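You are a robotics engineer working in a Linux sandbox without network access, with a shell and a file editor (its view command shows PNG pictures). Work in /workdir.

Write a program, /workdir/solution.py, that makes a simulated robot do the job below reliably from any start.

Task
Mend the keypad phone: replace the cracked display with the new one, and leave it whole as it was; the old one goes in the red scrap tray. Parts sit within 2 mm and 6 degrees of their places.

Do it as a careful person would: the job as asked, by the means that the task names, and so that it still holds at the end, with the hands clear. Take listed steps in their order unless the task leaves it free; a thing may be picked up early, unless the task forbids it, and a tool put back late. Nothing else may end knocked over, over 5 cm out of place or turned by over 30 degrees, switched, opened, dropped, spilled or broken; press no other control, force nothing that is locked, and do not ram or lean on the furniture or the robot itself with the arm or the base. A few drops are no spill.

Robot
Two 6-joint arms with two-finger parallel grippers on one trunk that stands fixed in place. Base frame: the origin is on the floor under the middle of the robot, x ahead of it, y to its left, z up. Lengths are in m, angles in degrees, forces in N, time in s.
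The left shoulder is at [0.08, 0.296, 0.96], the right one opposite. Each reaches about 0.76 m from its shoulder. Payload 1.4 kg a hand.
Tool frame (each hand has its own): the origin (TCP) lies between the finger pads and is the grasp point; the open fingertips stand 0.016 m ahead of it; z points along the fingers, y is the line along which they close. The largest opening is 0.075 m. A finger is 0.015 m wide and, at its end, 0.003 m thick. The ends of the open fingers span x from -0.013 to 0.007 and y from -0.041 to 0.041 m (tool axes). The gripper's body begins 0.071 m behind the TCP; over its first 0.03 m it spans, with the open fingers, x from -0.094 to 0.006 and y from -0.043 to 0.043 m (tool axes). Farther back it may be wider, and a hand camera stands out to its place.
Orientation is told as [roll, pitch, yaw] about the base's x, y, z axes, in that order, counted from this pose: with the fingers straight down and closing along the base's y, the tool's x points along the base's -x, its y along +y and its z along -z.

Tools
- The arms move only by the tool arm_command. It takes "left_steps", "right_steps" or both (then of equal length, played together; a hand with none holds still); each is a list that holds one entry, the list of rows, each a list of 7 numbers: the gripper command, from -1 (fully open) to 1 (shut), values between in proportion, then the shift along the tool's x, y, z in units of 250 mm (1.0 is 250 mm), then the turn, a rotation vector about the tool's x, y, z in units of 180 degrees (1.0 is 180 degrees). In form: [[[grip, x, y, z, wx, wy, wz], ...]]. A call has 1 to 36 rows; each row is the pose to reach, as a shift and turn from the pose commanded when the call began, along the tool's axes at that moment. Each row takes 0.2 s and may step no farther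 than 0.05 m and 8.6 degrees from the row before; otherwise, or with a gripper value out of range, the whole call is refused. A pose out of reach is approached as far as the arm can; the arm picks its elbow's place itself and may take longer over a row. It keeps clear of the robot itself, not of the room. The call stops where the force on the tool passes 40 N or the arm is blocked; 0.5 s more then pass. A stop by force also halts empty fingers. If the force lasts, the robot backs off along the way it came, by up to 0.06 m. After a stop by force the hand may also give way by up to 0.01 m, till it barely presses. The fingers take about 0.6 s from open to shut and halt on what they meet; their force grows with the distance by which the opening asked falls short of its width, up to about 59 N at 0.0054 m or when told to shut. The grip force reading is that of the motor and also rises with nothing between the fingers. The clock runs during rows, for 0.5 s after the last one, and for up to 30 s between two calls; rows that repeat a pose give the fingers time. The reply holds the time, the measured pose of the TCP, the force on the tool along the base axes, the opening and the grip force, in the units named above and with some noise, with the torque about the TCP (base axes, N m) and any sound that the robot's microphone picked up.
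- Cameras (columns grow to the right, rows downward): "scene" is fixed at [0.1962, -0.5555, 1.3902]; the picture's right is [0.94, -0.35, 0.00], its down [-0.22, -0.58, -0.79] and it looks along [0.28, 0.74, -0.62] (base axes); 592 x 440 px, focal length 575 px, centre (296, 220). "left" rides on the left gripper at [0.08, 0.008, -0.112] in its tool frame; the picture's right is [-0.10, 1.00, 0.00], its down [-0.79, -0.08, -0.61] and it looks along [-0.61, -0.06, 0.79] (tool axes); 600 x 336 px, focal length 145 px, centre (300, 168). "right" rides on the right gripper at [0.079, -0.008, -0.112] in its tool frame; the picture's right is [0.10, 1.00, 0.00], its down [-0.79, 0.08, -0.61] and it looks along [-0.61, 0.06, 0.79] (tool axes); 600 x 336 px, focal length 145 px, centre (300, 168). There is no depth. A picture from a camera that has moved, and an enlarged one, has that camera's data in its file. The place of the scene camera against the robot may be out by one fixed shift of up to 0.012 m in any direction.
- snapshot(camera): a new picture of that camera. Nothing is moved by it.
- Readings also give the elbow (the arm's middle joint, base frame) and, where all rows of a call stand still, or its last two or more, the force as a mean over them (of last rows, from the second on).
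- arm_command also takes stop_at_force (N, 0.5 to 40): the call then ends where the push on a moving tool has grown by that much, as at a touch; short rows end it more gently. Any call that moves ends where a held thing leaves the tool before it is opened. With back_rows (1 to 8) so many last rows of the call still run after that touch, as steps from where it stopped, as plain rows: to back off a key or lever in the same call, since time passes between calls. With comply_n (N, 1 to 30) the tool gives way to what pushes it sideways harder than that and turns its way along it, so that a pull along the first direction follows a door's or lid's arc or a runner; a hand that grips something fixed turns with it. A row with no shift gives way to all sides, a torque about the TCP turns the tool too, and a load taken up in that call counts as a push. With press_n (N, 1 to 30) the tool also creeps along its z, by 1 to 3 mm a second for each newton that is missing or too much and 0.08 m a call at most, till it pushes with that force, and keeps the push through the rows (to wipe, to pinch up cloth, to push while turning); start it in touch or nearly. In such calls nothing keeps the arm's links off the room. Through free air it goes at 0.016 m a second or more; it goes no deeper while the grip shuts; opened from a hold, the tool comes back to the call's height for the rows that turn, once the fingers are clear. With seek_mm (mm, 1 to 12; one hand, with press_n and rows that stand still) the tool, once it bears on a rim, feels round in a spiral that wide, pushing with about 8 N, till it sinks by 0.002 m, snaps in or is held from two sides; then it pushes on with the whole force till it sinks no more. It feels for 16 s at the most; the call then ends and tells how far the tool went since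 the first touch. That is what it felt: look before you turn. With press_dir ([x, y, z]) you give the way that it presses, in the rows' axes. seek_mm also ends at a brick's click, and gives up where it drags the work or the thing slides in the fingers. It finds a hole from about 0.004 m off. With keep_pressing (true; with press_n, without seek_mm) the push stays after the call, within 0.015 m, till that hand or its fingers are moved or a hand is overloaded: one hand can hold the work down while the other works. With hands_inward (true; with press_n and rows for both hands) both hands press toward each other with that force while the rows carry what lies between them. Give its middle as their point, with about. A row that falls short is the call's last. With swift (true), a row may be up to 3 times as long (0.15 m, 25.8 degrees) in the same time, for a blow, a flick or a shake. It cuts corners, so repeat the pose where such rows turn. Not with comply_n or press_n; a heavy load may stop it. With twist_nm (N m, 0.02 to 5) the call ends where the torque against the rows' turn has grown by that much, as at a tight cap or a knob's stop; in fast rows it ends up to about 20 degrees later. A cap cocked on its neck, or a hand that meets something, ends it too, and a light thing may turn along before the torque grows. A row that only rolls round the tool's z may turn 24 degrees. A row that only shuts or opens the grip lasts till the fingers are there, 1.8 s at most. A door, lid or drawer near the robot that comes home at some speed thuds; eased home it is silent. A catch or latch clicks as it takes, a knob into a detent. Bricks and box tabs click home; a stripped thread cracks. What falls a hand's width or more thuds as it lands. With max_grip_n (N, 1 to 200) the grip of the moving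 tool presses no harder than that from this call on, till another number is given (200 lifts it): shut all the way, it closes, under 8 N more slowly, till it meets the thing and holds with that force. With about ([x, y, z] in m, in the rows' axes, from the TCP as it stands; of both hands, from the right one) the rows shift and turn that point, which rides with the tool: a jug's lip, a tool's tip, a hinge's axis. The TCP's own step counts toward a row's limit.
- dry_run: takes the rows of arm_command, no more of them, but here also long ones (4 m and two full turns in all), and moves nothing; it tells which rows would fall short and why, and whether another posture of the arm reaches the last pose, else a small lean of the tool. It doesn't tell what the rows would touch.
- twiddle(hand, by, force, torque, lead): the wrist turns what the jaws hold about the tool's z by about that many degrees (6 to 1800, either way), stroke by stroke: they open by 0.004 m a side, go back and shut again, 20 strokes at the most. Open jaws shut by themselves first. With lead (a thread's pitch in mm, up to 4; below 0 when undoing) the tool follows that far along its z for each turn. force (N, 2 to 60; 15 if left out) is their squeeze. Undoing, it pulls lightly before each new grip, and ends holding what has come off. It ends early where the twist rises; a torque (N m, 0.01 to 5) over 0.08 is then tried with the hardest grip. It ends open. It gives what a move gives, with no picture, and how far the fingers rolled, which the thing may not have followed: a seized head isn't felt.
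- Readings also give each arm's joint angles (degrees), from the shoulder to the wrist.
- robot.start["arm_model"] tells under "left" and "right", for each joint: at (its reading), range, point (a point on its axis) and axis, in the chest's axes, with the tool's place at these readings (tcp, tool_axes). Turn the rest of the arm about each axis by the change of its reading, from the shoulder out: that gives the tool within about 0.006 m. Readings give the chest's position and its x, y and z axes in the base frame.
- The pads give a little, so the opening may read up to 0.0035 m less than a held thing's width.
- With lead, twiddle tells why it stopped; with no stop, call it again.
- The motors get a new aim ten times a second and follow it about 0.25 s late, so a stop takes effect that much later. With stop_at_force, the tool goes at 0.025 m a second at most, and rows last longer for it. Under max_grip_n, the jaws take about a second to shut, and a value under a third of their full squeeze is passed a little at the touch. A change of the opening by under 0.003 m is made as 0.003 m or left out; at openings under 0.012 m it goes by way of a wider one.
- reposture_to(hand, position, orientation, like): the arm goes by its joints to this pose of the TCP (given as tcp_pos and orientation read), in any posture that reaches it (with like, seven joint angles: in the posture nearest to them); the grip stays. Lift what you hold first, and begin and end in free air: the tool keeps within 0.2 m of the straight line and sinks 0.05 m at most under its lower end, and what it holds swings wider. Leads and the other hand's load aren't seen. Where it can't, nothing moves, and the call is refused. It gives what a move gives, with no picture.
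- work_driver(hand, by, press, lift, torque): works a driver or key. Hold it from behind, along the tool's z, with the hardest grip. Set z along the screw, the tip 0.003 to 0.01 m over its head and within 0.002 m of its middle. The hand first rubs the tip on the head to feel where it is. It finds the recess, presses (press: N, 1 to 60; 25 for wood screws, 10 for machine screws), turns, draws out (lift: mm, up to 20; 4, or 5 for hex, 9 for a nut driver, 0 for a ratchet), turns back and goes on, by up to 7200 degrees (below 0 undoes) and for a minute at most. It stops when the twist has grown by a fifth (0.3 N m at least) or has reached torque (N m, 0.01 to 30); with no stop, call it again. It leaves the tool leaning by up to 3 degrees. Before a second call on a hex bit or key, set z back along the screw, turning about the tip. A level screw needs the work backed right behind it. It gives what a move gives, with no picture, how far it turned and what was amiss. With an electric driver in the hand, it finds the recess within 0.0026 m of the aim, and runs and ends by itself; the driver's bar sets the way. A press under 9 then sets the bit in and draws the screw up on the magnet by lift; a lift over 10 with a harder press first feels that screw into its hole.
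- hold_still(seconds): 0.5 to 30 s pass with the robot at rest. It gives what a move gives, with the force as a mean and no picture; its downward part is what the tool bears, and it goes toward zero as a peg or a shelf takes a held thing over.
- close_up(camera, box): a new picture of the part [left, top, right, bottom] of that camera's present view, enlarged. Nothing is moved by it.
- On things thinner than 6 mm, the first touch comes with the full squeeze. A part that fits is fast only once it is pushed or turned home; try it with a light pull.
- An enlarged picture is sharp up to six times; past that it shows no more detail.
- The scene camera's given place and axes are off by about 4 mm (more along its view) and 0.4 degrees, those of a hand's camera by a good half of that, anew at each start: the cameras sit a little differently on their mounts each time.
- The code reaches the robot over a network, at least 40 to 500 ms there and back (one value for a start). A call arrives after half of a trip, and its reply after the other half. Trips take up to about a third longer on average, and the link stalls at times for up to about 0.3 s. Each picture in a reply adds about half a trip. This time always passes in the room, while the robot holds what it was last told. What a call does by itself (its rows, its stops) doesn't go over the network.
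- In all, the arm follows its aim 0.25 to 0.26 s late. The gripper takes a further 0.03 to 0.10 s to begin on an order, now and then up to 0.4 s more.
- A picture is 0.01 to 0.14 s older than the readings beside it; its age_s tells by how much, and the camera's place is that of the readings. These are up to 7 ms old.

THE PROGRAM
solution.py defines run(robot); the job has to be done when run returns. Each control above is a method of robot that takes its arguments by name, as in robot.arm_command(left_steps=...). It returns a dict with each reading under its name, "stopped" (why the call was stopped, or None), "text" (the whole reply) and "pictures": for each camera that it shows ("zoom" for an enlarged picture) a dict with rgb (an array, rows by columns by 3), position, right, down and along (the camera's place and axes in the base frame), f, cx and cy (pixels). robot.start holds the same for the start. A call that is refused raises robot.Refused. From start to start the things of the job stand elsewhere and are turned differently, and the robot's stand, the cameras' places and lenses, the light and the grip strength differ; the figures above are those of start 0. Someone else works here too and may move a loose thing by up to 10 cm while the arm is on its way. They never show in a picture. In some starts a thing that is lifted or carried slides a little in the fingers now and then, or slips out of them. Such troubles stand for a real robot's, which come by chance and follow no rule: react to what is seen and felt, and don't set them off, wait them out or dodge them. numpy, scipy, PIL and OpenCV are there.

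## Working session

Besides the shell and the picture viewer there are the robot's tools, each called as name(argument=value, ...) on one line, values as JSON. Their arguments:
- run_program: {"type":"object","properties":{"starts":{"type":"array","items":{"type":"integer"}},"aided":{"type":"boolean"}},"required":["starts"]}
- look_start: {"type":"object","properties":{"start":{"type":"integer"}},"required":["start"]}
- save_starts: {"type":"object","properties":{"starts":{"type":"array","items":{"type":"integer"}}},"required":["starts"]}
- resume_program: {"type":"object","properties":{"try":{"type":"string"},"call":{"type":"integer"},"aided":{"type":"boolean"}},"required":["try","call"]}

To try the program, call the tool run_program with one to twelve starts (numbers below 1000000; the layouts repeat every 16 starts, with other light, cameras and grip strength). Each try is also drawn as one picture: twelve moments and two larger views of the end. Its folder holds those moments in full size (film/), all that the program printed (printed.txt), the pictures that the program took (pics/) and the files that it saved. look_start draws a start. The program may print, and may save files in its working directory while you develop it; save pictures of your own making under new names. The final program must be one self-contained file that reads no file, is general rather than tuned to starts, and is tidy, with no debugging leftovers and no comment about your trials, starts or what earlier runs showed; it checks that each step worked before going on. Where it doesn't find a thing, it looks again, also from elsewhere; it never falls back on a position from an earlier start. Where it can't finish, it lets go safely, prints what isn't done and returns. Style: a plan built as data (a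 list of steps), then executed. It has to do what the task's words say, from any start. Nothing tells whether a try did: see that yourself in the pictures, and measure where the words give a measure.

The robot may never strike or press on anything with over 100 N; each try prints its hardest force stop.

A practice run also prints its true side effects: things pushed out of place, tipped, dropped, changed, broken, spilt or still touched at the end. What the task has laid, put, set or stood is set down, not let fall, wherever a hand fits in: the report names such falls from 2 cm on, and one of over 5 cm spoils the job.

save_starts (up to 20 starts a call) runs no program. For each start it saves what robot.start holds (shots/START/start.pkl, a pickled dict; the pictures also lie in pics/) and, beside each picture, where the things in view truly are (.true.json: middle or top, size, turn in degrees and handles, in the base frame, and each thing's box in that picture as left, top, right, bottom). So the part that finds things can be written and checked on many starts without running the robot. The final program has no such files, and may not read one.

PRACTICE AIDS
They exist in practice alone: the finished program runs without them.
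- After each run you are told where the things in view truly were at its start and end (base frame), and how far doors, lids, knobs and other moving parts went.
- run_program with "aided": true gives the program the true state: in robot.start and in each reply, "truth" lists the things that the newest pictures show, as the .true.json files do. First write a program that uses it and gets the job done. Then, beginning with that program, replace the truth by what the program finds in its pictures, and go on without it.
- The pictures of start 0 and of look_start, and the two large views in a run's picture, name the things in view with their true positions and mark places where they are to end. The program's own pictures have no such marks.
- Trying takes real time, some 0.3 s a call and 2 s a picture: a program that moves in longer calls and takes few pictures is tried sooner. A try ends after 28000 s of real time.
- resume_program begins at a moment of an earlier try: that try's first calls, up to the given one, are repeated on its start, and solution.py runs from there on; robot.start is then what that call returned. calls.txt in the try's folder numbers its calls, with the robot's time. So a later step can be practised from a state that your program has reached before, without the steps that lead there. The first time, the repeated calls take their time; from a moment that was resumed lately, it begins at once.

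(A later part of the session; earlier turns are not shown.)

```bash
cd /workdir && sed -n 255,385p src/d_job.py; cat sm.sh
```

```text
                    return
        raise Trouble('the hand camera could not make out the jig')

    def search(self, thing, around, radius):
        """Look for a loose thing round a point, from several sides if need be."""
        before, thing.pose = thing.pose, None
        ahead = 0 if before is None else heading(before)
        box = np.repeat(around[:2], 2) + radius * np.array([-1, 1, -1, 1])
        twins = [other.pose for other in self.things.values()
                 if other.pose is not None and other.width == thing.width > 0]
        for aside, distance in ((0, 300), (40, 260), (-40, 260), (0, 380)):
            if not self.gaze_at(np.r_[around[:2], 0], distance, aside):
                continue
            self.see_jig(self.arm.look(self.things['jig'].corners))
            picture = self.arm.look(np.array([[x, y, 0] for x in box[:2] for y in box[2:]]), (1, 3))
            turn = 90 if thing.twofold else 180
            for rest in thing.rests:
                for pose in sightings(picture, self.arm.view(), thing.solids, rest, box,
                                      range(-turn, turn, 10), 'teal' if rest else 'table'):
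                    if all(np.linalg.norm(gap(pose, twin)[:2]) > 12 for twin in twins):
                        if self.see_loose(thing, flat(*pose[:3, 3], ahead), 12, turn):
                            print('  found', thing.name, F(twist(thing.pose)), round(self.quality, 2))  #dev
                            return
        thing.pose = before
        raise Trouble('the %s was not found' % thing.name)

    def map_table(self):
        """Note which of the table round the jig is bare."""
        bare = False
        for x in (170, 0, -170):
            self.gaze_at(np.array([x, -70, 0]), 320)
            self.see_jig(self.arm.look(self.things['jig'].corners))
            picture = self.snapshot()
            image, points, pixels = from_above(picture, self.arm.view(), (-350, 350, -240, 60), 0, 3)
            image = cv2.GaussianBlur(image, (0, 0), .8)
            near = picture.holds(pixels) & (np.abs(points[..., :2] - [x, -70]).max(2) < 200)
            off = np.abs(image - np.median(image[near], axis=0))
            rough = cv2.morphologyEx(image, cv2.MORPH_GRADIENT, np.ones((3, 3)))
            plain = (near & (off[..., 0] < .7) & (np.hypot(off[..., 1], off[..., 2]) < .14)
                     & (rough < [.07, .035, .035]).all(2))
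            _, labels, sizes, _ = cv2.connectedComponentsWithStats(plain.astype(np.uint8), connectivity=4)
            bare = bare | (plain & (sizes[labels, cv2.CC_STAT_AREA] > 800))
            self.robot.note('map', plain, bare, self.arm.view())  #dev
        self.blocked = points[cv2.dilate(bare.astype(np.uint8), np.ones((3, 3))) == 0][:, :2]

    # ---- planning

    def grasps(self, thing):
        """The ways to hold a part: (arm, tool pose in the part's frame, cost)."""
        for tilt in sorted(range(-25, 36, 5), key=abs):
            lean, depth = np.radians(tilt), thing.height - thing.hold
            tips = np.array([np.tan(lean) * depth / 2, 0, thing.hold + 5.5 * abs(np.sin(lean))])
            for arm in self.arms:
                for turn in (0, 180):
                    tool = flat(0, 0, 0, turn) @ hand_pose(tips, 0, tilt)
                    cost = abs(tilt) * (.5 if depth > 8 else 1) + 3 * (arm is not self.arm)
                    cost += 15 * sum(np.abs(gap(tool, other)[3:]).max() < 8 for other in thing.shunned)
                    yield arm, tool, cost

    def strain(self, arm, tool):
        """How ill an arm takes a pose and the way up from it; infinite if it cannot."""
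        hand = apply(tool, HAND)
        if (hand @ [0, 1, -.5]).max() > BEHIND or hand[:, 2].min() < CLEAR:
            return np.inf
        knuckles = apply(tool, KNUCKLES)
        for other in self.things.values():
            if other.pose is not None and other is not self.held and other.touches(knuckles):
                return np.inf
        elbows = []
        for height in (CLEAR + 15 - (tool @ TIPS)[2, 3], -10):
            angles = arm.angles_for(raised(tool, height))
            if angles is None or abs(angles[5]) > 112 or angles[2] < 32:
                return np.inf
            elbows.append(angles[2])
        return np.interp(min(elbows), (32, 42, 62), (20, 8, 0))

    def grasps_at(self, thing, pose):
        """The ways in which a part can be held at a pose, the easiest first: (cost, arm, tool)."""
        ways = [(cost + self.strain(arm, pose @ tool), arm, tool) for arm, tool, cost in self.grasps(thing)]
        return sorted((way for way in ways if way[0] < np.inf), key=lambda way: way[0])

    def easiest(self, ways, pose):
        """The one of these ways that is the easiest if it has to do at another pose as well."""
        best = (np.inf, None, None)
        for cost, arm, tool in ways:
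            if cost < best[0]:
                best = min(best, (cost + self.strain(arm, pose @ tool), arm, tool), key=lambda way: way[0])
        return best

    def ways_to_carry(self, thing):
        if thing is self.held:
            return [(0, self.arm, inv(self.grasp))]
        return self.grasps_at(thing, thing.pose)

    def direct(self, thing, goal):
        """Whether a part had best go to a pose without being put down on the way."""
        ways = self.ways_to_carry(thing)
        ends = max((end[0][0] for end in (ways, self.grasps_at(thing, goal)) if end), default=0)
        return self.easiest(ways, goal)[0] < ends + DETOUR

    def place_in_tray(self, thing):
        """The middle of the tray's floor, turned to suit the arms."""
        def cost(place):
            afresh = [way[0] + 2 * DETOUR for way in self.grasps_at(thing, place)]
            return min([self.easiest(ways, place)[0]] + afresh)

        ways = self.ways_to_carry(thing)
        return min((self.things['tray'].pose @ flat(0, 0, 4, yaw) for yaw in range(0, 180, 30)), key=cost)

    def is_free(self, thing, spot, margin):
        """Whether there is room at a spot of the table for a part and the fingers."""
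        taken = [other.footprint(other.pose) for other in self.things.values()
                 if other is not thing and other.pose is not None]
        taken += [self.things[name].footprint(kept) for name, kept in self.spots.items()
                  if name != thing.name]
        box = thing.footprint(spot)
        if any(overlap(box, other, margin) for other in taken):
            return False
        return ((self.blocked > box[::2]) & (self.blocked < box[1::2])).all(1).sum() < 12

    def spot_for(self, thing, goal=None):
        """A spot kept for a part, easy to reach from where it is and, if given, from its goal."""
        legs = [self.ways_to_carry(thing)] + ([] if goal is None else [self.grasps_at(thing, goal)])
        spot = self.spots.get(thing.name)
        if spot is not None and self.is_free(thing, spot, 0) and self.easiest(legs[0], spot)[1]:
            return spot
        near = (thing.pose if goal is None else (thing.pose + goal) / 2)[:2, 3]
        step, yaws = (10, [0]) if goal is None else (20, [0, 45, -45, 90])
        points = itertools.product(range(-280, 281, step), range(-160, 1, step), yaws)
        floor, best = sum(leg[0][0] for leg in legs if leg), (np.inf, None)
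        for x, y, yaw in sorted(points, key=lambda point: np.linalg.norm(point[:2] - near)):
#!/bin/bash
# sm.sh RUN : compact dev log without try/at lines
grep -v "^     try\|^     at\|sighting" runs/$1/dev.txt | sed 's/  */ /g' | cut -c1-100
```

run_program(starts=[100,104,108,101,102,103,109,111])

```text
start 100: the program ran to its end; ended at 843 s after 508 calls; force stops 0; side effects: none; picture: runs/039_start100/film.png
truly, at the start (base frame, m): new display middle [0.509, 0.215, 0.755], turned -119.0 degrees; keypad middle [0.5, 0.01, 0.775], turned -90.0 degrees; keypad phone body middle [0.5, 0.035, 0.766], turned -90.0 degrees; blue front cover middle [0.5, 0.035, 0.774], turned -90.0 degrees; yellow guard middle [0.5, 0.088, 0.773], turned -90.0 degrees; yellow guard middle [0.5, -0.018, 0.773], turned -90.0 degrees; cracked display middle [0.5, 0.059, 0.771], turned -90.0 degrees; red scrap tray inside top [0.52, -0.265, 0.744], turned -90.0 degrees; display rest board middle [0.509, 0.215, 0.746], turned -123.0 degrees; red scrap tray middle [0.52, -0.265, 0.751], turned -90.0 degrees; phone repair leaflet middle [0.688, 0.001, 0.873], turned -90.0 degrees
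truly, at the end (base frame, m): new display middle [0.5, 0.059, 0.771], turned -90.0 degrees; keypad middle [0.5, 0.01, 0.775], turned -90.0 degrees; keypad phone body middle [0.5, 0.035, 0.766], turned -90.0 degrees; steel retainer middle [0.5, 0.054, 0.772], turned -90.0 degrees; blue front cover middle [0.5, 0.035, 0.774], turned -90.0 degrees; yellow guard middle [0.5, 0.088, 0.773], turned -90.0 degrees; yellow guard middle [0.5, -0.018, 0.773], turned -91.0 degrees; cracked display middle [0.521, -0.267, 0.746], turned -90.0 degrees; red scrap tray inside top [0.52, -0.265, 0.744], turned -90.0 degrees; aluminium plunger middle [0.396, -0.591, 0.781], turned -90.0 degrees; red scrap tray middle [0.52, -0.265, 0.751], turned -90.0 degrees; aluminium plunger middle [0.452, -0.591, 0.781], turned -90.0 degrees; display rest board middle [0.509, 0.215, 0.746], turned -123.0 degrees; aluminium plunger middle [0.396, -0.643, 0.781], turned -90.0 degrees; green cartridge middle [0.508, -0.591, 0.789], turned -90.0 degrees; aluminium plunger middle [0.452, -0.643, 0.781], turned -90.0 degrees
TROUBLE 305 the new display did not go home
finish 506 836.1 84

start 104: the program ran to its end; ended at 915 s after 648 calls; force stops 0; side effects: none; picture: runs/039_start104/film.png
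truly, at the start (base frame, m): new display middle [0.344, 0.187, 0.755], turned -70.0 degrees; keypad middle [0.45, 0.06, 0.775], turned -90.0 degrees; keypad phone body middle [0.45, 0.085, 0.766], turned -90.0 degrees; blue front cover middle [0.45, 0.085, 0.774], turned -90.0 degrees; yellow guard middle [0.45, 0.138, 0.773], turned -90.0 degrees; yellow guard middle [0.45, 0.032, 0.773], turned -90.0 degrees; cracked display middle [0.45, 0.109, 0.771], turned -90.0 degrees; red scrap tray inside top [0.47, -0.215, 0.744], turned -90.0 degrees; display rest board middle [0.344, 0.187, 0.746], turned -74.0 degrees; phone repair leaflet middle [0.618, 0.11, 0.873], turned -94.0 degrees; red scrap tray middle [0.47, -0.215, 0.751], turned -90.0 degrees
truly, at the end (base frame, m): new display middle [0.45, 0.109, 0.771], turned -90.0 degrees; keypad middle [0.45, 0.06, 0.775], turned -90.0 degrees; keypad phone body middle [0.45, 0.085, 0.766], turned -90.0 degrees; blue front cover middle [0.45, 0.085, 0.774], turned -90.0 degrees; yellow guard middle [0.45, 0.138, 0.773], turned -90.0 degrees; yellow guard middle [0.45, 0.032, 0.773], turned -90.0 degrees; cracked display middle [0.473, -0.215, 0.746], turned -90.0 degrees; red scrap tray inside top [0.47, -0.215, 0.744], turned -90.0 degrees; aluminium plunger middle [0.346, -0.541, 0.781], turned -90.0 degrees; display rest board middle [0.344, 0.187, 0.746], turned -74.0 degrees; aluminium plunger middle [0.402, -0.541, 0.781], turned -90.0 degrees; aluminium plunger middle [0.346, -0.593, 0.781], turned -90.0 degrees; green cartridge middle [0.458, -0.541, 0.789], turned -90.0 degrees; aluminium plunger middle [0.402, -0.593, 0.781], turned -90.0 degrees; red scrap tray middle [0.47, -0.215, 0.751], turned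 -90.0 degrees; cartridge board middle [0.43, -0.565, 0.749], turned -90.0 degrees
TROUBLE 189 the fingers missed the cracked display
TROUBLE 206 the cracked display slipped out of the fingers
TROUBLE 233 the cracked display slipped out of the fingers
TROUBLE 423 the new display would not go into its seat
finish 646 908.6 72

start 108: the program ran to its end; ended at 810 s after 538 calls; force stops 0; side effects: none; picture: runs/039_start108/film.png
truly, at the start (base frame, m): new display middle [0.538, 0.374, 0.755], turned -86.0 degrees; keypad middle [0.55, 0.11, 0.775], turned -90.0 degrees; keypad phone body middle [0.55, 0.135, 0.766], turned -90.0 degrees; blue front cover middle [0.55, 0.135, 0.774], turned -90.0 degrees; yellow guard middle [0.55, 0.188, 0.773], turned -90.0 degrees; yellow guard middle [0.55, 0.082, 0.773], turned -90.0 degrees; cracked display middle [0.55, 0.159, 0.771], turned -90.0 degrees; red scrap tray inside top [0.57, -0.165, 0.744], turned -90.0 degrees; display rest board middle [0.538, 0.374, 0.746], turned -90.0 degrees; red scrap tray middle [0.57, -0.165, 0.751], turned -90.0 degrees; phone repair leaflet middle [0.727, 0.186, 0.873], turned -94.0 degrees
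truly, at the end (base frame, m): new display middle [0.55, 0.159, 0.771], turned -90.0 degrees; keypad middle [0.55, 0.11, 0.775], turned -90.0 degrees; keypad phone body middle [0.55, 0.135, 0.766], turned -90.0 degrees; steel retainer middle [0.55, 0.155, 0.772], turned -90.0 degrees; blue front cover middle [0.55, 0.135, 0.774], turned -90.0 degrees; yellow guard middle [0.55, 0.188, 0.773], turned -90.0 degrees; yellow guard middle [0.55, 0.082, 0.773], turned -90.0 degrees; cracked display middle [0.572, -0.164, 0.746], turned 0.0 degrees; red scrap tray inside top [0.57, -0.165, 0.744], turned -90.0 degrees; aluminium plunger middle [0.446, -0.491, 0.781], turned -90.0 degrees; aluminium plunger middle [0.446, -0.543, 0.781], turned -90.0 degrees; aluminium plunger middle [0.502, -0.491, 0.781], turned -90.0 degrees; display rest board middle [0.538, 0.374, 0.746], turned -90.0 degrees; aluminium plunger middle [0.502, -0.543, 0.781], turned -90.0 degrees; green cartridge middle [0.558, -0.491, 0.789], turned -90.0 degrees; cartridge board middle [0.53, -0.515, 0.749], turned -90.0 degrees
finish 536 802.5 92

start 101: the program ran to its end; ended at 605 s after 424 calls; force stops 0; side effects: none; picture: runs/039_start101/film.png
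truly, at the start (base frame, m): new display middle [0.389, 0.213, 0.755], turned -91.0 degrees; keypad middle [0.45, -0.04, 0.775], turned -90.0 degrees; keypad phone body middle [0.45, -0.015, 0.766], turned -90.0 degrees; blue front cover middle [0.45, -0.015, 0.774], turned -90.0 degrees; yellow guard middle [0.45, 0.038, 0.773], turned -90.0 degrees; yellow guard middle [0.45, -0.068, 0.773], turned -90.0 degrees; cracked display middle [0.45, 0.009, 0.771], turned -90.0 degrees; red scrap tray inside top [0.47, -0.315, 0.744], turned -90.0 degrees; display rest board middle [0.389, 0.213, 0.746], turned -95.0 degrees; red scrap tray middle [0.47, -0.315, 0.751], turned -90.0 degrees; phone repair leaflet middle [0.612, -0.005, 0.873], turned -92.0 degrees
truly, at the end (base frame, m): new display middle [0.45, 0.009, 0.771], turned -90.0 degrees; keypad middle [0.45, -0.04, 0.775], turned -90.0 degrees; keypad phone body middle [0.45, -0.015, 0.766], turned -90.0 degrees; steel retainer middle [0.45, 0.004, 0.772], turned -90.0 degrees; blue front cover middle [0.45, -0.015, 0.774], turned -90.0 degrees; yellow guard middle [0.45, 0.038, 0.773], turned -90.0 degrees; yellow guard middle [0.45, -0.068, 0.773], turned -90.0 degrees; cracked display middle [0.473, -0.317, 0.746], turned -90.0 degrees; red scrap tray inside top [0.47, -0.315, 0.744], turned -90.0 degrees; display rest board middle [0.389, 0.213, 0.746], turned -95.0 degrees; red scrap tray middle [0.47, -0.315, 0.751], turned -90.0 degrees; aluminium plunger middle [0.346, -0.641, 0.781], turned -90.0 degrees; aluminium plunger middle [0.402, -0.641, 0.781], turned -90.0 degrees; green cartridge middle [0.458, -0.641, 0.789], turned -90.0 degrees; aluminium plunger middle [0.346, -0.693, 0.781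], turned -90.0 degrees; aluminium plunger middle [0.402, -0.693, 0.781], turned -90.0 degrees
finish 422 599.7 53

start 102: the program ran to its end; ended at 766 s after 468 calls; force stops 0; side effects: none; picture: runs/039_start102/film.png
truly, at the start (base frame, m): new display middle [0.403, 0.25, 0.755], turned -102.0 degrees; keypad middle [0.5, 0.11, 0.775], turned -90.0 degrees; keypad phone body middle [0.5, 0.135, 0.766], turned -90.0 degrees; blue front cover middle [0.5, 0.135, 0.774], turned -90.0 degrees; yellow guard middle [0.5, 0.188, 0.773], turned -90.0 degrees; yellow guard middle [0.5, 0.082, 0.773], turned -90.0 degrees; cracked display middle [0.5, 0.159, 0.771], turned -90.0 degrees; red scrap tray inside top [0.52, -0.165, 0.744], turned -90.0 degrees; display rest board middle [0.403, 0.25, 0.746], turned -106.0 degrees; red scrap tray middle [0.52, -0.165, 0.751], turned -90.0 degrees; phone repair leaflet middle [0.671, 0.146, 0.873], turned -92.0 degrees; aluminium plunger middle [0.396, -0.491, 0.781], turned -90.0 degrees
truly, at the end (base frame, m): new display middle [0.5, 0.159, 0.771], turned -90.0 degrees; keypad middle [0.5, 0.11, 0.775], turned -90.0 degrees; keypad phone body middle [0.5, 0.135, 0.766], turned -90.0 degrees; steel retainer middle [0.5, 0.154, 0.772], turned -90.0 degrees; blue front cover middle [0.5, 0.135, 0.774], turned -90.0 degrees; yellow guard middle [0.5, 0.188, 0.773], turned -90.0 degrees; yellow guard middle [0.5, 0.082, 0.773], turned -90.0 degrees; cracked display middle [0.522, -0.165, 0.746], turned -90.0 degrees; red scrap tray inside top [0.52, -0.165, 0.744], turned -90.0 degrees; aluminium plunger middle [0.396, -0.491, 0.781], turned -90.0 degrees; display rest board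 middle [0.403, 0.25, 0.746], turned -106.0 degrees; aluminium plunger middle [0.452, -0.491, 0.781], turned -90.0 degrees; aluminium plunger middle [0.396, -0.543, 0.781], turned -90.0 degrees; aluminium plunger middle [0.452, -0.543, 0.781], turned -90.0 degrees; green cartridge middle [0.508, -0.491, 0.789], turned -90.0 degrees; cartridge board middle [0.48, -0.515, 0.749], turned -90.0 degrees
TROUBLE 204 the cracked display was not where it had been
finish 466 757.1 67

start 103: the program ran to its end; ended at 612 s after 446 calls; force stops 0; side effects: none; picture: runs/039_start103/film.png
truly, at the start (base frame, m): new display middle [0.394, 0.247, 0.755], turned -89.0 degrees; keypad middle [0.4, 0.01, 0.775], turned -90.0 degrees; keypad phone body middle [0.4, 0.035, 0.766], turned -90.0 degrees; steel retainer middle [0.4, 0.054, 0.772], turned -90.0 degrees; blue front cover middle [0.4, 0.035, 0.774], turned -90.0 degrees; yellow guard middle [0.4, 0.088, 0.773], turned -90.0 degrees; yellow guard middle [0.4, -0.018, 0.773], turned -90.0 degrees; cracked display middle [0.4, 0.059, 0.771], turned -90.0 degrees; red scrap tray inside top [0.42, -0.265, 0.744], turned -90.0 degrees; display rest board middle [0.394, 0.247, 0.746], turned -93.0 degrees; red scrap tray middle [0.42, -0.265, 0.751], turned -90.0 degrees; phone repair leaflet middle [0.575, 0.058, 0.873], turned -91.0 degrees
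truly, at the end (base frame, m): new display middle [0.4, 0.059, 0.771], turned -90.0 degrees; keypad middle [0.4, 0.01, 0.775], turned -90.0 degrees; keypad phone body middle [0.4, 0.035, 0.766], turned -90.0 degrees; steel retainer middle [0.4, 0.054, 0.772], turned -90.0 degrees; blue front cover middle [0.4, 0.035, 0.774], turned -90.0 degrees; yellow guard middle [0.4, 0.088, 0.773], turned -90.0 degrees; yellow guard middle [0.4, -0.018, 0.773], turned -90.0 degrees; cracked display middle [0.42, -0.267, 0.746], turned -90.0 degrees; red scrap tray inside top [0.42, -0.265, 0.744], turned -90.0 degrees; display rest board middle [0.394, 0.247, 0.746], turned -93.0 degrees; red scrap tray middle [0.42, -0.265, 0.751], turned -90.0 degrees; aluminium plunger middle [0.296, -0.591, 0.781], turned -90.0 degrees; aluminium plunger middle [0.352, -0.591, 0.781], turned -90.0 degrees; green cartridge middle [0.408, -0.591, 0.789], turned -90.0 degrees; aluminium plunger middle [0.296, -0.643, 0.781], turned -90.0 degrees; blue cartridge middle [0.464, -0.591, 0.789], turned -90.0 degrees
finish 444 605.5 50

start 109: the program ran to its end; ended at 628 s after 442 calls; force stops 0; side effects: none; picture: runs/039_start109/film.png
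truly, at the start (base frame, m): new display middle [0.406, 0.118, 0.755], turned -91.0 degrees; keypad middle [0.45, -0.09, 0.775], turned -90.0 degrees; keypad phone body middle [0.45, -0.065, 0.766], turned -90.0 degrees; blue front cover middle [0.45, -0.065, 0.774], turned -90.0 degrees; yellow guard middle [0.45, -0.012, 0.773], turned -90.0 degrees; yellow guard middle [0.45, -0.118, 0.773], turned -90.0 degrees; cracked display middle [0.45, -0.041, 0.771], turned -90.0 degrees; red scrap tray inside top [0.47, -0.365, 0.744], turned -90.0 degrees; display rest board middle [0.406, 0.118, 0.746], turned -95.0 degrees; red scrap tray middle [0.47, -0.365, 0.751], turned -90.0 degrees; phone repair leaflet middle [0.635, -0.049, 0.873], turned -90.0 degrees
truly, at the end (base frame, m): new display middle [0.45, -0.041, 0.771], turned -90.0 degrees; keypad middle [0.45, -0.09, 0.775], turned -90.0 degrees; keypad phone body middle [0.45, -0.065, 0.766], turned -90.0 degrees; blue front cover middle [0.45, -0.065, 0.774], turned -90.0 degrees; yellow guard middle [0.45, -0.012, 0.773], turned -90.0 degrees; yellow guard middle [0.45, -0.118, 0.773], turned -90.0 degrees; cracked display middle [0.47, -0.365, 0.746], turned -90.0 degrees; red scrap tray inside top [0.47, -0.365, 0.744], turned -90.0 degrees; red scrap tray middle [0.47, -0.365, 0.751], turned -90.0 degrees; display rest board middle [0.406, 0.118, 0.746], turned -95.0 degrees; aluminium plunger middle [0.346, -0.691, 0.781], turned -90.0 degrees; aluminium plunger middle [0.402, -0.691, 0.781], turned -90.0 degrees; green cartridge middle [0.458, -0.691, 0.789], turned -90.0 degrees; aluminium plunger middle [0.346, -0.743, 0.781], turned -90.0 degrees; blue cartridge middle [0.514, -0.691,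 0.789], turned -90.0 degrees; aluminium plunger middle [0.402, -0.743, 0.781], turned -90.0 degrees
finish 440 619.8 69

start 111: the program ran to its end; ended at 544 s after 480 calls; force stops 0; side effects: none; picture: runs/039_start111/film.png
truly, at the start (base frame, m): new display middle [0.344, 0.105, 0.755], turned -117.0 degrees; keypad middle [0.45, -0.04, 0.775], turned -90.0 degrees; keypad phone body middle [0.45, -0.015, 0.766], turned -90.0 degrees; steel retainer middle [0.45, 0.004, 0.772], turned -90.0 degrees; blue front cover middle [0.45, -0.015, 0.774], turned -90.0 degrees; yellow guard middle [0.45, 0.038, 0.773], turned -90.0 degrees; yellow guard middle [0.45, -0.068, 0.773], turned -90.0 degrees; cracked display middle [0.45, 0.009, 0.771], turned -90.0 degrees; red scrap tray inside top [0.47, -0.315, 0.744], turned -90.0 degrees; display rest board middle [0.344, 0.105, 0.746], turned -121.0 degrees; red scrap tray middle [0.47, -0.315, 0.751], turned -90.0 degrees; phone repair leaflet middle [0.635, -0.012, 0.873], turned -87.0 degrees
truly, at the end (base frame, m): new display middle [0.434, 0.021, 0.774], turned -96.0 degrees; keypad middle [0.36, -0.134, 0.745], turned -90.0 degrees; keypad phone body middle [0.45, -0.015, 0.766], turned -90.0 degrees; steel retainer middle [0.452, 0.109, 0.743], turned -90.0 degrees; blue front cover middle [0.349, -0.036, 0.744], turned -90.0 degrees; yellow guard middle [0.451, 0.194, 0.747], turned -90.0 degrees; yellow guard middle [0.449, -0.134, 0.747], turned -90.0 degrees; cracked display middle [0.471, -0.316, 0.746], turned -90.0 degrees; red scrap tray inside top [0.47, -0.315, 0.744], turned -90.0 degrees; red scrap tray middle [0.47, -0.315, 0.751], turned -90.0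 degrees; display rest board middle [0.344, 0.105, 0.746], turned -121.0 degrees; aluminium plunger middle [0.346, -0.641, 0.781], turned -90.0 degrees; aluminium plunger middle [0.402, -0.641, 0.781], turned -90.0 degrees; green cartridge middle [0.458, -0.641, 0.789], turned -90.0 degrees; aluminium plunger middle [0.346, -0.693, 0.781], turned -90.0 degrees; aluminium plunger middle [0.402, -0.693, 0.781], turned -90.0 degrees
TROUBLE 227 the new display slipped out of the fingers
TROUBLE 278 the new display was not found
TROUBLE 328 the new display was not found
TROUBLE 378 the new display was not found
TROUBLE 428 the new display was not found
TROUBLE 478 the new display was not found
Not done: put_on new display; put_on retainer; put_on keypad; put_on cover; put_on top guard; put_on bottom guard; finish
```

```bash
cd /workdir && ./sm.sh 039_start111 | sed -n '/^put_on new/,$p' | head -50; echo ------; sed -n '/^scrap/,/^put_on ret/p' runs/039_start104/dev.txt | sed 's/  */ /g' | cut -c1-110
```

```text
put_on new display 208 309.6 32
 carry new display left 0.0 0.0 0.0 9.5
 grip 32.1 -0.0 -0.4 -0.4 -0.3 0.3 -0.2
 pull -2.6 16 
 held 0.2 0.1 -0.6 0.1 -0.2 -0.1 0.94
 stopped: stopped in row 14 (left hand): the held thing left the tool; the commanded pose is now the
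TROUBLE 227 the new display slipped out of the fingers
put_on new display 227 350.2 34
 not seen new display 0.0 0 -0.0 -0.0 0.0 -0.0 0.0 -75.0
 not seen new display 0.0 0 0.0 -0.0 0.0 -0.0 0.0 -75.0
 not seen new display 0.21 37 11.7 -8.7 0.0 -0.0 -0.0 -86.9
 not seen new display 0.0 0 -0.0 -0.0 0.0 -0.0 0.0 -75.0
 not seen new display 0.13 10 8.4 -1.6 -0.1 -0.0 -0.0 3.9
 not seen new display 0.04 4 6.5 10.7 -0.0 -0.0 0.0 50.0
 not seen new display 0.0 0 -0.0 -0.0 0.0 -0.0 0.0 -75.0
 not seen new display 0.0 0 -0.0 -0.0 0.0 -0.0 0.0 -75.0
 not seen new display 0.2 23 -6.3 -12.0 0.1 -0.0 0.0 3.0
 not seen new display 0.0 0 0.0 0.0 0.0 -0.0 -0.0 -75.0
 not seen new display 0.0 0 -0.0 -0.0 0.0 -0.0 -0.0 -75.0
 not seen new display 0.0 0 -0.0 0.0 0.0 -0.0 -0.0 -75.0
 not seen new display 0.0 0 -0.0 -0.0 0.0 -0.0 -0.0 -75.0
 not seen new display 0.31 15 -15.3 8.8 0.1 0.0 0.1 2.0
 not seen new display 0.08 6 -6.9 -0.7 -0.2 -0.0 0.0 0.5
 not seen new display 0.0 0 -0.0 0.0 0.0 -0.0 -0.0 -75.0
 not seen new display 0.0 0 -0.0 0.0 0.0 -0.0 -0.0 -75.0
 not seen new display 0.0 0 0.0 -0.0 0.0 -0.0 -0.0 -75.0
 not seen new display 0.09 4 2.0 16.6 -0.0 -0.0 0.0 60.2
 not seen new display 0.0 0 -0.0 0.0 -0.0 0.0 -0.0 -75.0
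 not seen new display 0.04 4 9.1 13.7 -0.0 -0.0 -0.0 0.1
 not seen new display 0.37 56 -1.9 1.6 -0.3 -0.4 0.2 -3.2
 not seen new display 0.31 9 5.8 -0.6 -0.4 0.0 -0.0 4.9
 not seen new display 0.15 4 8.0 9.1 -0.8 0.0 0.0 52.5
 not seen new display 0.04 2 0.9 12.9 -0.0 -0.0 0.0 90.1
 not seen new display 0.0 0 0.0 0.0 0.0 0.0 -0.0 -75.0
 not seen new display 0.03 2 0.6 17.3 -0.0 -0.0 -0.0 -57.3
 not seen new display 0.06 7 1.6 16.2 0.0 0.0 -0.0 60.2
 not seen new display 0.23 34 11.8 -9.8 0.1 -0.0 -0.0 -86.9
 not seen new display 0.01 1 1.7 16.2 -0.0 0.0 0.0 45.0
 not seen new display 0.15 6 5.1 -7.7 -0.4 0.0 0.0 -45.0
 not seen new display 0.06 6 6.9 10.5 0.1 0.0 0.0 52.6
 not seen new display 0.0 0 0.0 0.0 -0.0 0.0 -0.0 -75.0
 not seen new display 0.07 7 -3.1 13.7 0.0 -0.0 -0.0 60.2
 not seen new display 0.03 2 0.7 17.2 0.0 -0.0 -0.0 47.6
 not seen new display 0.0 0 0.0 0.0 -0.0 0.0 -0.0 -75.0
TROUBLE 278 the new display was not found
put_on new display 278 384.4 47
 not seen new display 0.0 0 0.0 0.0 0.0 0.0 -0.0 -75.0
 not seen new display 0.21 37 10.4 -8.7 -0.1 -0.0 -0.0 -87.0
 not seen new display 0.11 8 -7.8 6.6 -0.2 0.0 -0.0 -29.5
 not seen new display 0.0 0 0.0 0.0 0.0 0.0 -0.0 -75.0
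------
scrap cracked display 162 218.2 28
 carry cracked display left 0.0 0.0 0.0 0.0
 try -1.1 -0.7 1.1 -0.3 0.1 -0.3
 try 1.8 2.0 1.4 0.1 -0.1 -0.4
 try -0.4 -1.1 -1.1 -0.2 -0.0 -0.1
 try -0.1 1.0 0.8 0.2 -0.2 0.1
 try 3.8 4.8 2.3 0.9 -0.6 -0.1
 try -1.7 -2.1 -2.0 -0.0 -0.1 0.1
 try 1.0 1.9 2.2 0.6 -0.4 -0.0
 grip 32.2 2.9 4.0 2.0 0.8 -0.7 0.0
TROUBLE 189 the fingers missed the cracked display
scrap cracked display 189 261.9 31
 carry cracked display left 0.0 0.0 0.0 0.0
 try -0.0 -0.8 -0.3 -0.1 0.1 -0.1
 at -0.1 -0.8 -0.4 -0.1 0.1 -0.1 0.66
 grip 32.2 -0.6 0.2 -0.3 0.0 0.2 -0.1
 pull -1.2 16 
 held wide 0.57
 held 1.6 0.0 1.1 0.0 -1.7 -0.4 0.96
 stopped: stopped in row 9 (left hand): the held thing left the tool; the commanded pose is now the measured o
TROUBLE 206 the cracked display slipped out of the fingers
scrap cracked display 206 287.0 35
 sighting 0.73 [137. -80.] -40
 sighting 0.7 [ 89. -216.] 0
 sighting 0.68 [ 5. -18.] 0
 found cracked display 137.1 -81.4 0.0 0.0 0.0 -42.6 1.0
 carry cracked display right 0.0 0.0 180.0 3.0
 eye 81.6 -8.0 -111.4 -30.6 -27.8 81.0 0.87
 try 0.5 -0.5 0.4 -0.3 -0.2 -0.2
 at 0.4 0.1 0.2 -0.2 -0.1 -0.2 1.0
 grip 32.1 -0.1 -0.2 -0.1 -0.2 -0.1 0.0
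 pull -2.3 21 
 held -0.3 -0.1 0.3 0.0 -0.0 -0.0 0.99
 stopped: stopped in row 6 (right hand): the held thing left the tool; the commanded pose is now the measured 
TROUBLE 233 the cracked display slipped out of the fingers
scrap cracked display 233 331.8 39
 sighting 0.88 [158. -63.] -40
 sighting 0.63 [ 84. -91.] -90
 sighting 0.63 [96. 93.] 0
 found cracked display 157.5 -63.0 0.0 0.0 0.0 -36.9 0.99
 carry cracked display right 0.0 0.0 180.0 0.0
 try 1.5 -1.1 0.6 -0.1 -0.1 0.2
 at 1.9 -0.7 0.4 -0.1 -0.1 -0.0 1.0
 grip 32.1 1.9 -0.8 0.4 -0.1 -0.2 -0.2
 pull -3.4 21 
 held 0.2 -0.1 0.2 0.1 0.1 0.1 1.0
 held 0.1 0.0 0.1 0.0 -0.1 0.0 0.97
 down 0 -0.5 1.3 0.4 0.4 -0.4 0.0 -2.6 -0.5 4.4
put_on new display 266 381.0 43
 carry new display left 0.0 0.0 0.0 3.0
 try 0.8 5.1 -2.8 0.1 0.1 0.1
 try 0.4 3.3 -2.8 -0.1 0.2 -0.0
 try 0.1 2.5 -1.5 0.0 0.2 -0.0
 try -0.5 1.1 -0.9 -0.1 0.2 -0.0
 at -0.2 1.1 -0.9 0.0 0.1 -0.2 1.0
 try 1.0 3.1 -0.9 -0.2 0.2 0.0
 try 3.2 7.7 5.7 1.0 -0.3 -0.0
 try -0.5 2.9 -1.4 0.1 0.1 0.2
 grip 32.4 -0.8 2.7 -1.6 0.1 0.1 0.3
 pull -2.0 16 
 held -0.6 0.0 0.0 -0.1 0.4 -0.1 0.99
 try -0.5 5.6 -2.7 -0.1 0.1 0.3
 try -0.1 5.9 1.2 0.4 -0.2 0.3
 try 1.7 4.5 2.4 0.4 -0.2 0.3
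 try 2.8 6.1 4.5 0.8 -0.5 0.1
 try 1.5 4.0 2.3 0.5 -0.3 0.1
 try 1.4 4.1 0.8 0.7 -0.4 -0.1
 try 2.2 5.4 4.3 0.8 -0.4 -0.1
 try 3.2 7.0 6.0 1.0 -0.6 0.1
 try 2.6 6.1 4.1 1.0 -0.5 0.1
 try 1.5 4.3 1.0 0.8 -0.4 -0.2
 try 2.2 5.4 3.1 0.9 -0.5 -0.2
 try 1.8 4.7 3.0 0.8 -0.5 0.0
 try 1.4 3.8 1.1 0.8 -0.5 0.0
 try 3.0 6.6 4.1 1.2 -0.7 0.0
 try -1.4 -0.3 -2.8 -0.9 0.7 0.1
 try 3.2 7.0 2.0 0.6 -0.3 -0.0
 try 2.6 6.1 4.5 0.9 -0.4 0.1
 try 3.0 6.7 6.1 1.0 -0.5 0.1
 try 2.1 6.5 2.4 1.1 -0.6 -0.1
 try 2.0 6.1 3.2 1.0 -0.5 0.0
 try 1.2 4.7 2.3 0.8 -0.4 -0.0
 try 3.8 8.6 7.3 1.3 -0.7 -0.0
 try 2.1 5.7 3.0 1.0 -0.5 0.0
 try 2.5 5.9 3.6 1.0 -0.5 -0.0
 try 1.9 5.0 3.3 0.9 -0.4 -0.0
 try 2.7 6.7 5.0 1.1 -0.6 0.0
 try 2.0 5.8 4.0 0.9 -0.5 0.0
 try 3.1 7.7 4.7 1.3 -0.7 -0.1
 try 1.3 4.5 -2.5 0.2 -0.0 0.0
 try 2.9 7.1 5.7 0.8 -0.4 0.0
 try 2.6 6.5 3.4 1.0 -0.5 0.1
 try 1.5 4.9 1.9 0.8 -0.4 -0.1
 try 1.5 4.9 2.0 0.8 -0.4 -0.1
 try 3.1 7.6 4.1 1.2 -0.6 -0.1
 try 2.5 6.7 5.2 0.9 -0.5 -0.2
 try 3.3 7.6 6.6 1.1 -0.6 -0.1
 try 1.6 4.7 1.7 0.8 -0.4 -0.1
 try 3.5 7.7 6.1 1.2 -0.6 0.0
 try 1.5 4.3 1.8 0.8 -0.4 0.0
 try 2.9 6.8 4.8 1.1 -0.6 -0.0
 try 1.5 4.4 1.6 0.8 -0.4 -0.0
 try 3.0 6.8 4.8 1.1 -0.6 0.0
 try 2.4 5.5 -2.7 0.1 -0.0 -0.0
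 try 3.4 7.2 7.4 1.0 -0.6 0.0
 try 2.4 5.3 3.0 1.0 -0.5 -0.0
 try 2.4 6.8 3.5 1.2 -0.7 0.1
 try 1.3 5.0 2.4 0.9 -0.5 -0.2
 try 1.7 5.6 3.7 0.9 -0.5 -0.2
 try 2.6 6.7 5.1 1.1 -0.6 -0.1
 try 1.8 5.6 -1.3 0.0 0.0 -0.1
 try 2.9 6.9 5.2 0.7 -0.4 -0.1
 try 2.0 5.4 2.2 0.7 -0.4 -0.1
 try 1.0 3.8 0.9 0.5 -0.2 -0.1
 try 2.0 5.4 2.2 0.8 -0.4 -0.1
 try 2.0 5.5 3.0 0.8 -0.4 -0.1
 try 2.4 6.2 4.1 1.0 -0.5 -0.1
TROUBLE 423 the new display would not go into its seat
put_on new display 423 613.4 47
 spot new display left -220.0 0.0 0 8.0
 held -0.1 0.0 0.2 -0.0 0.4 -0.0 1.0
 down 0 -0.7 -3.0 -1.1 -0.8 0.2 0.0 -1.7 -0.4 7.5
 carry new display left 0.0 0.0 0.0 0.0
 try 0.0 -0.7 -0.5 -0.3 -0.2 0.0
 at 0.3 -0.5 -0.4 -0.2 -0.2 0.0 1.0
 grip 32.4 -0.6 -0.9 -1.4 -0.2 -0.0 0.0
 pull -2.3 16 
 held -0.1 0.0 0.2 -0.0 0.6 -0.0 1.0
 try -0.1 -1.4 -2.2 -0.2 0.0 0.3
 try -1.4 0.1 1.8 -0.2 0.0 0.1
 try 0.1 1.1 -0.3 -0.3 0.0 0.1
 at 0.1 1.7 0.1 -0.2 -0.0 0.1 0.86
 try -0.6 0.1 -0.0 0.1 0.1 0.3
 at 0.0 -0.5 -0.2 0.0 0.2 0.2 0.85
 offered 1.0 0.3 1.2 0.4 0.3 0.1 0.89 0.98 7.6
 try -0.4 -1.0 -0.9 -0.1 0.1 0.1
 at -0.5 -1.1 -0.7 -0.1 0.1 0.1 0.85
 try 0.6 1.1 -0.4 -0.1 0.0 0.0
 at 0.7 0.7 -0.7 -0.1 -0.0 0.0 0.86
 offered -0.2 -0.9 1.1 -0.2 0.1 0.1 0.88 0.95 7.7
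 on phone -0.1 -0.2 0.0 -0.0 -0.0 -0.0 0.94 0.94
put_on retainer new display 478 684.9 51
```

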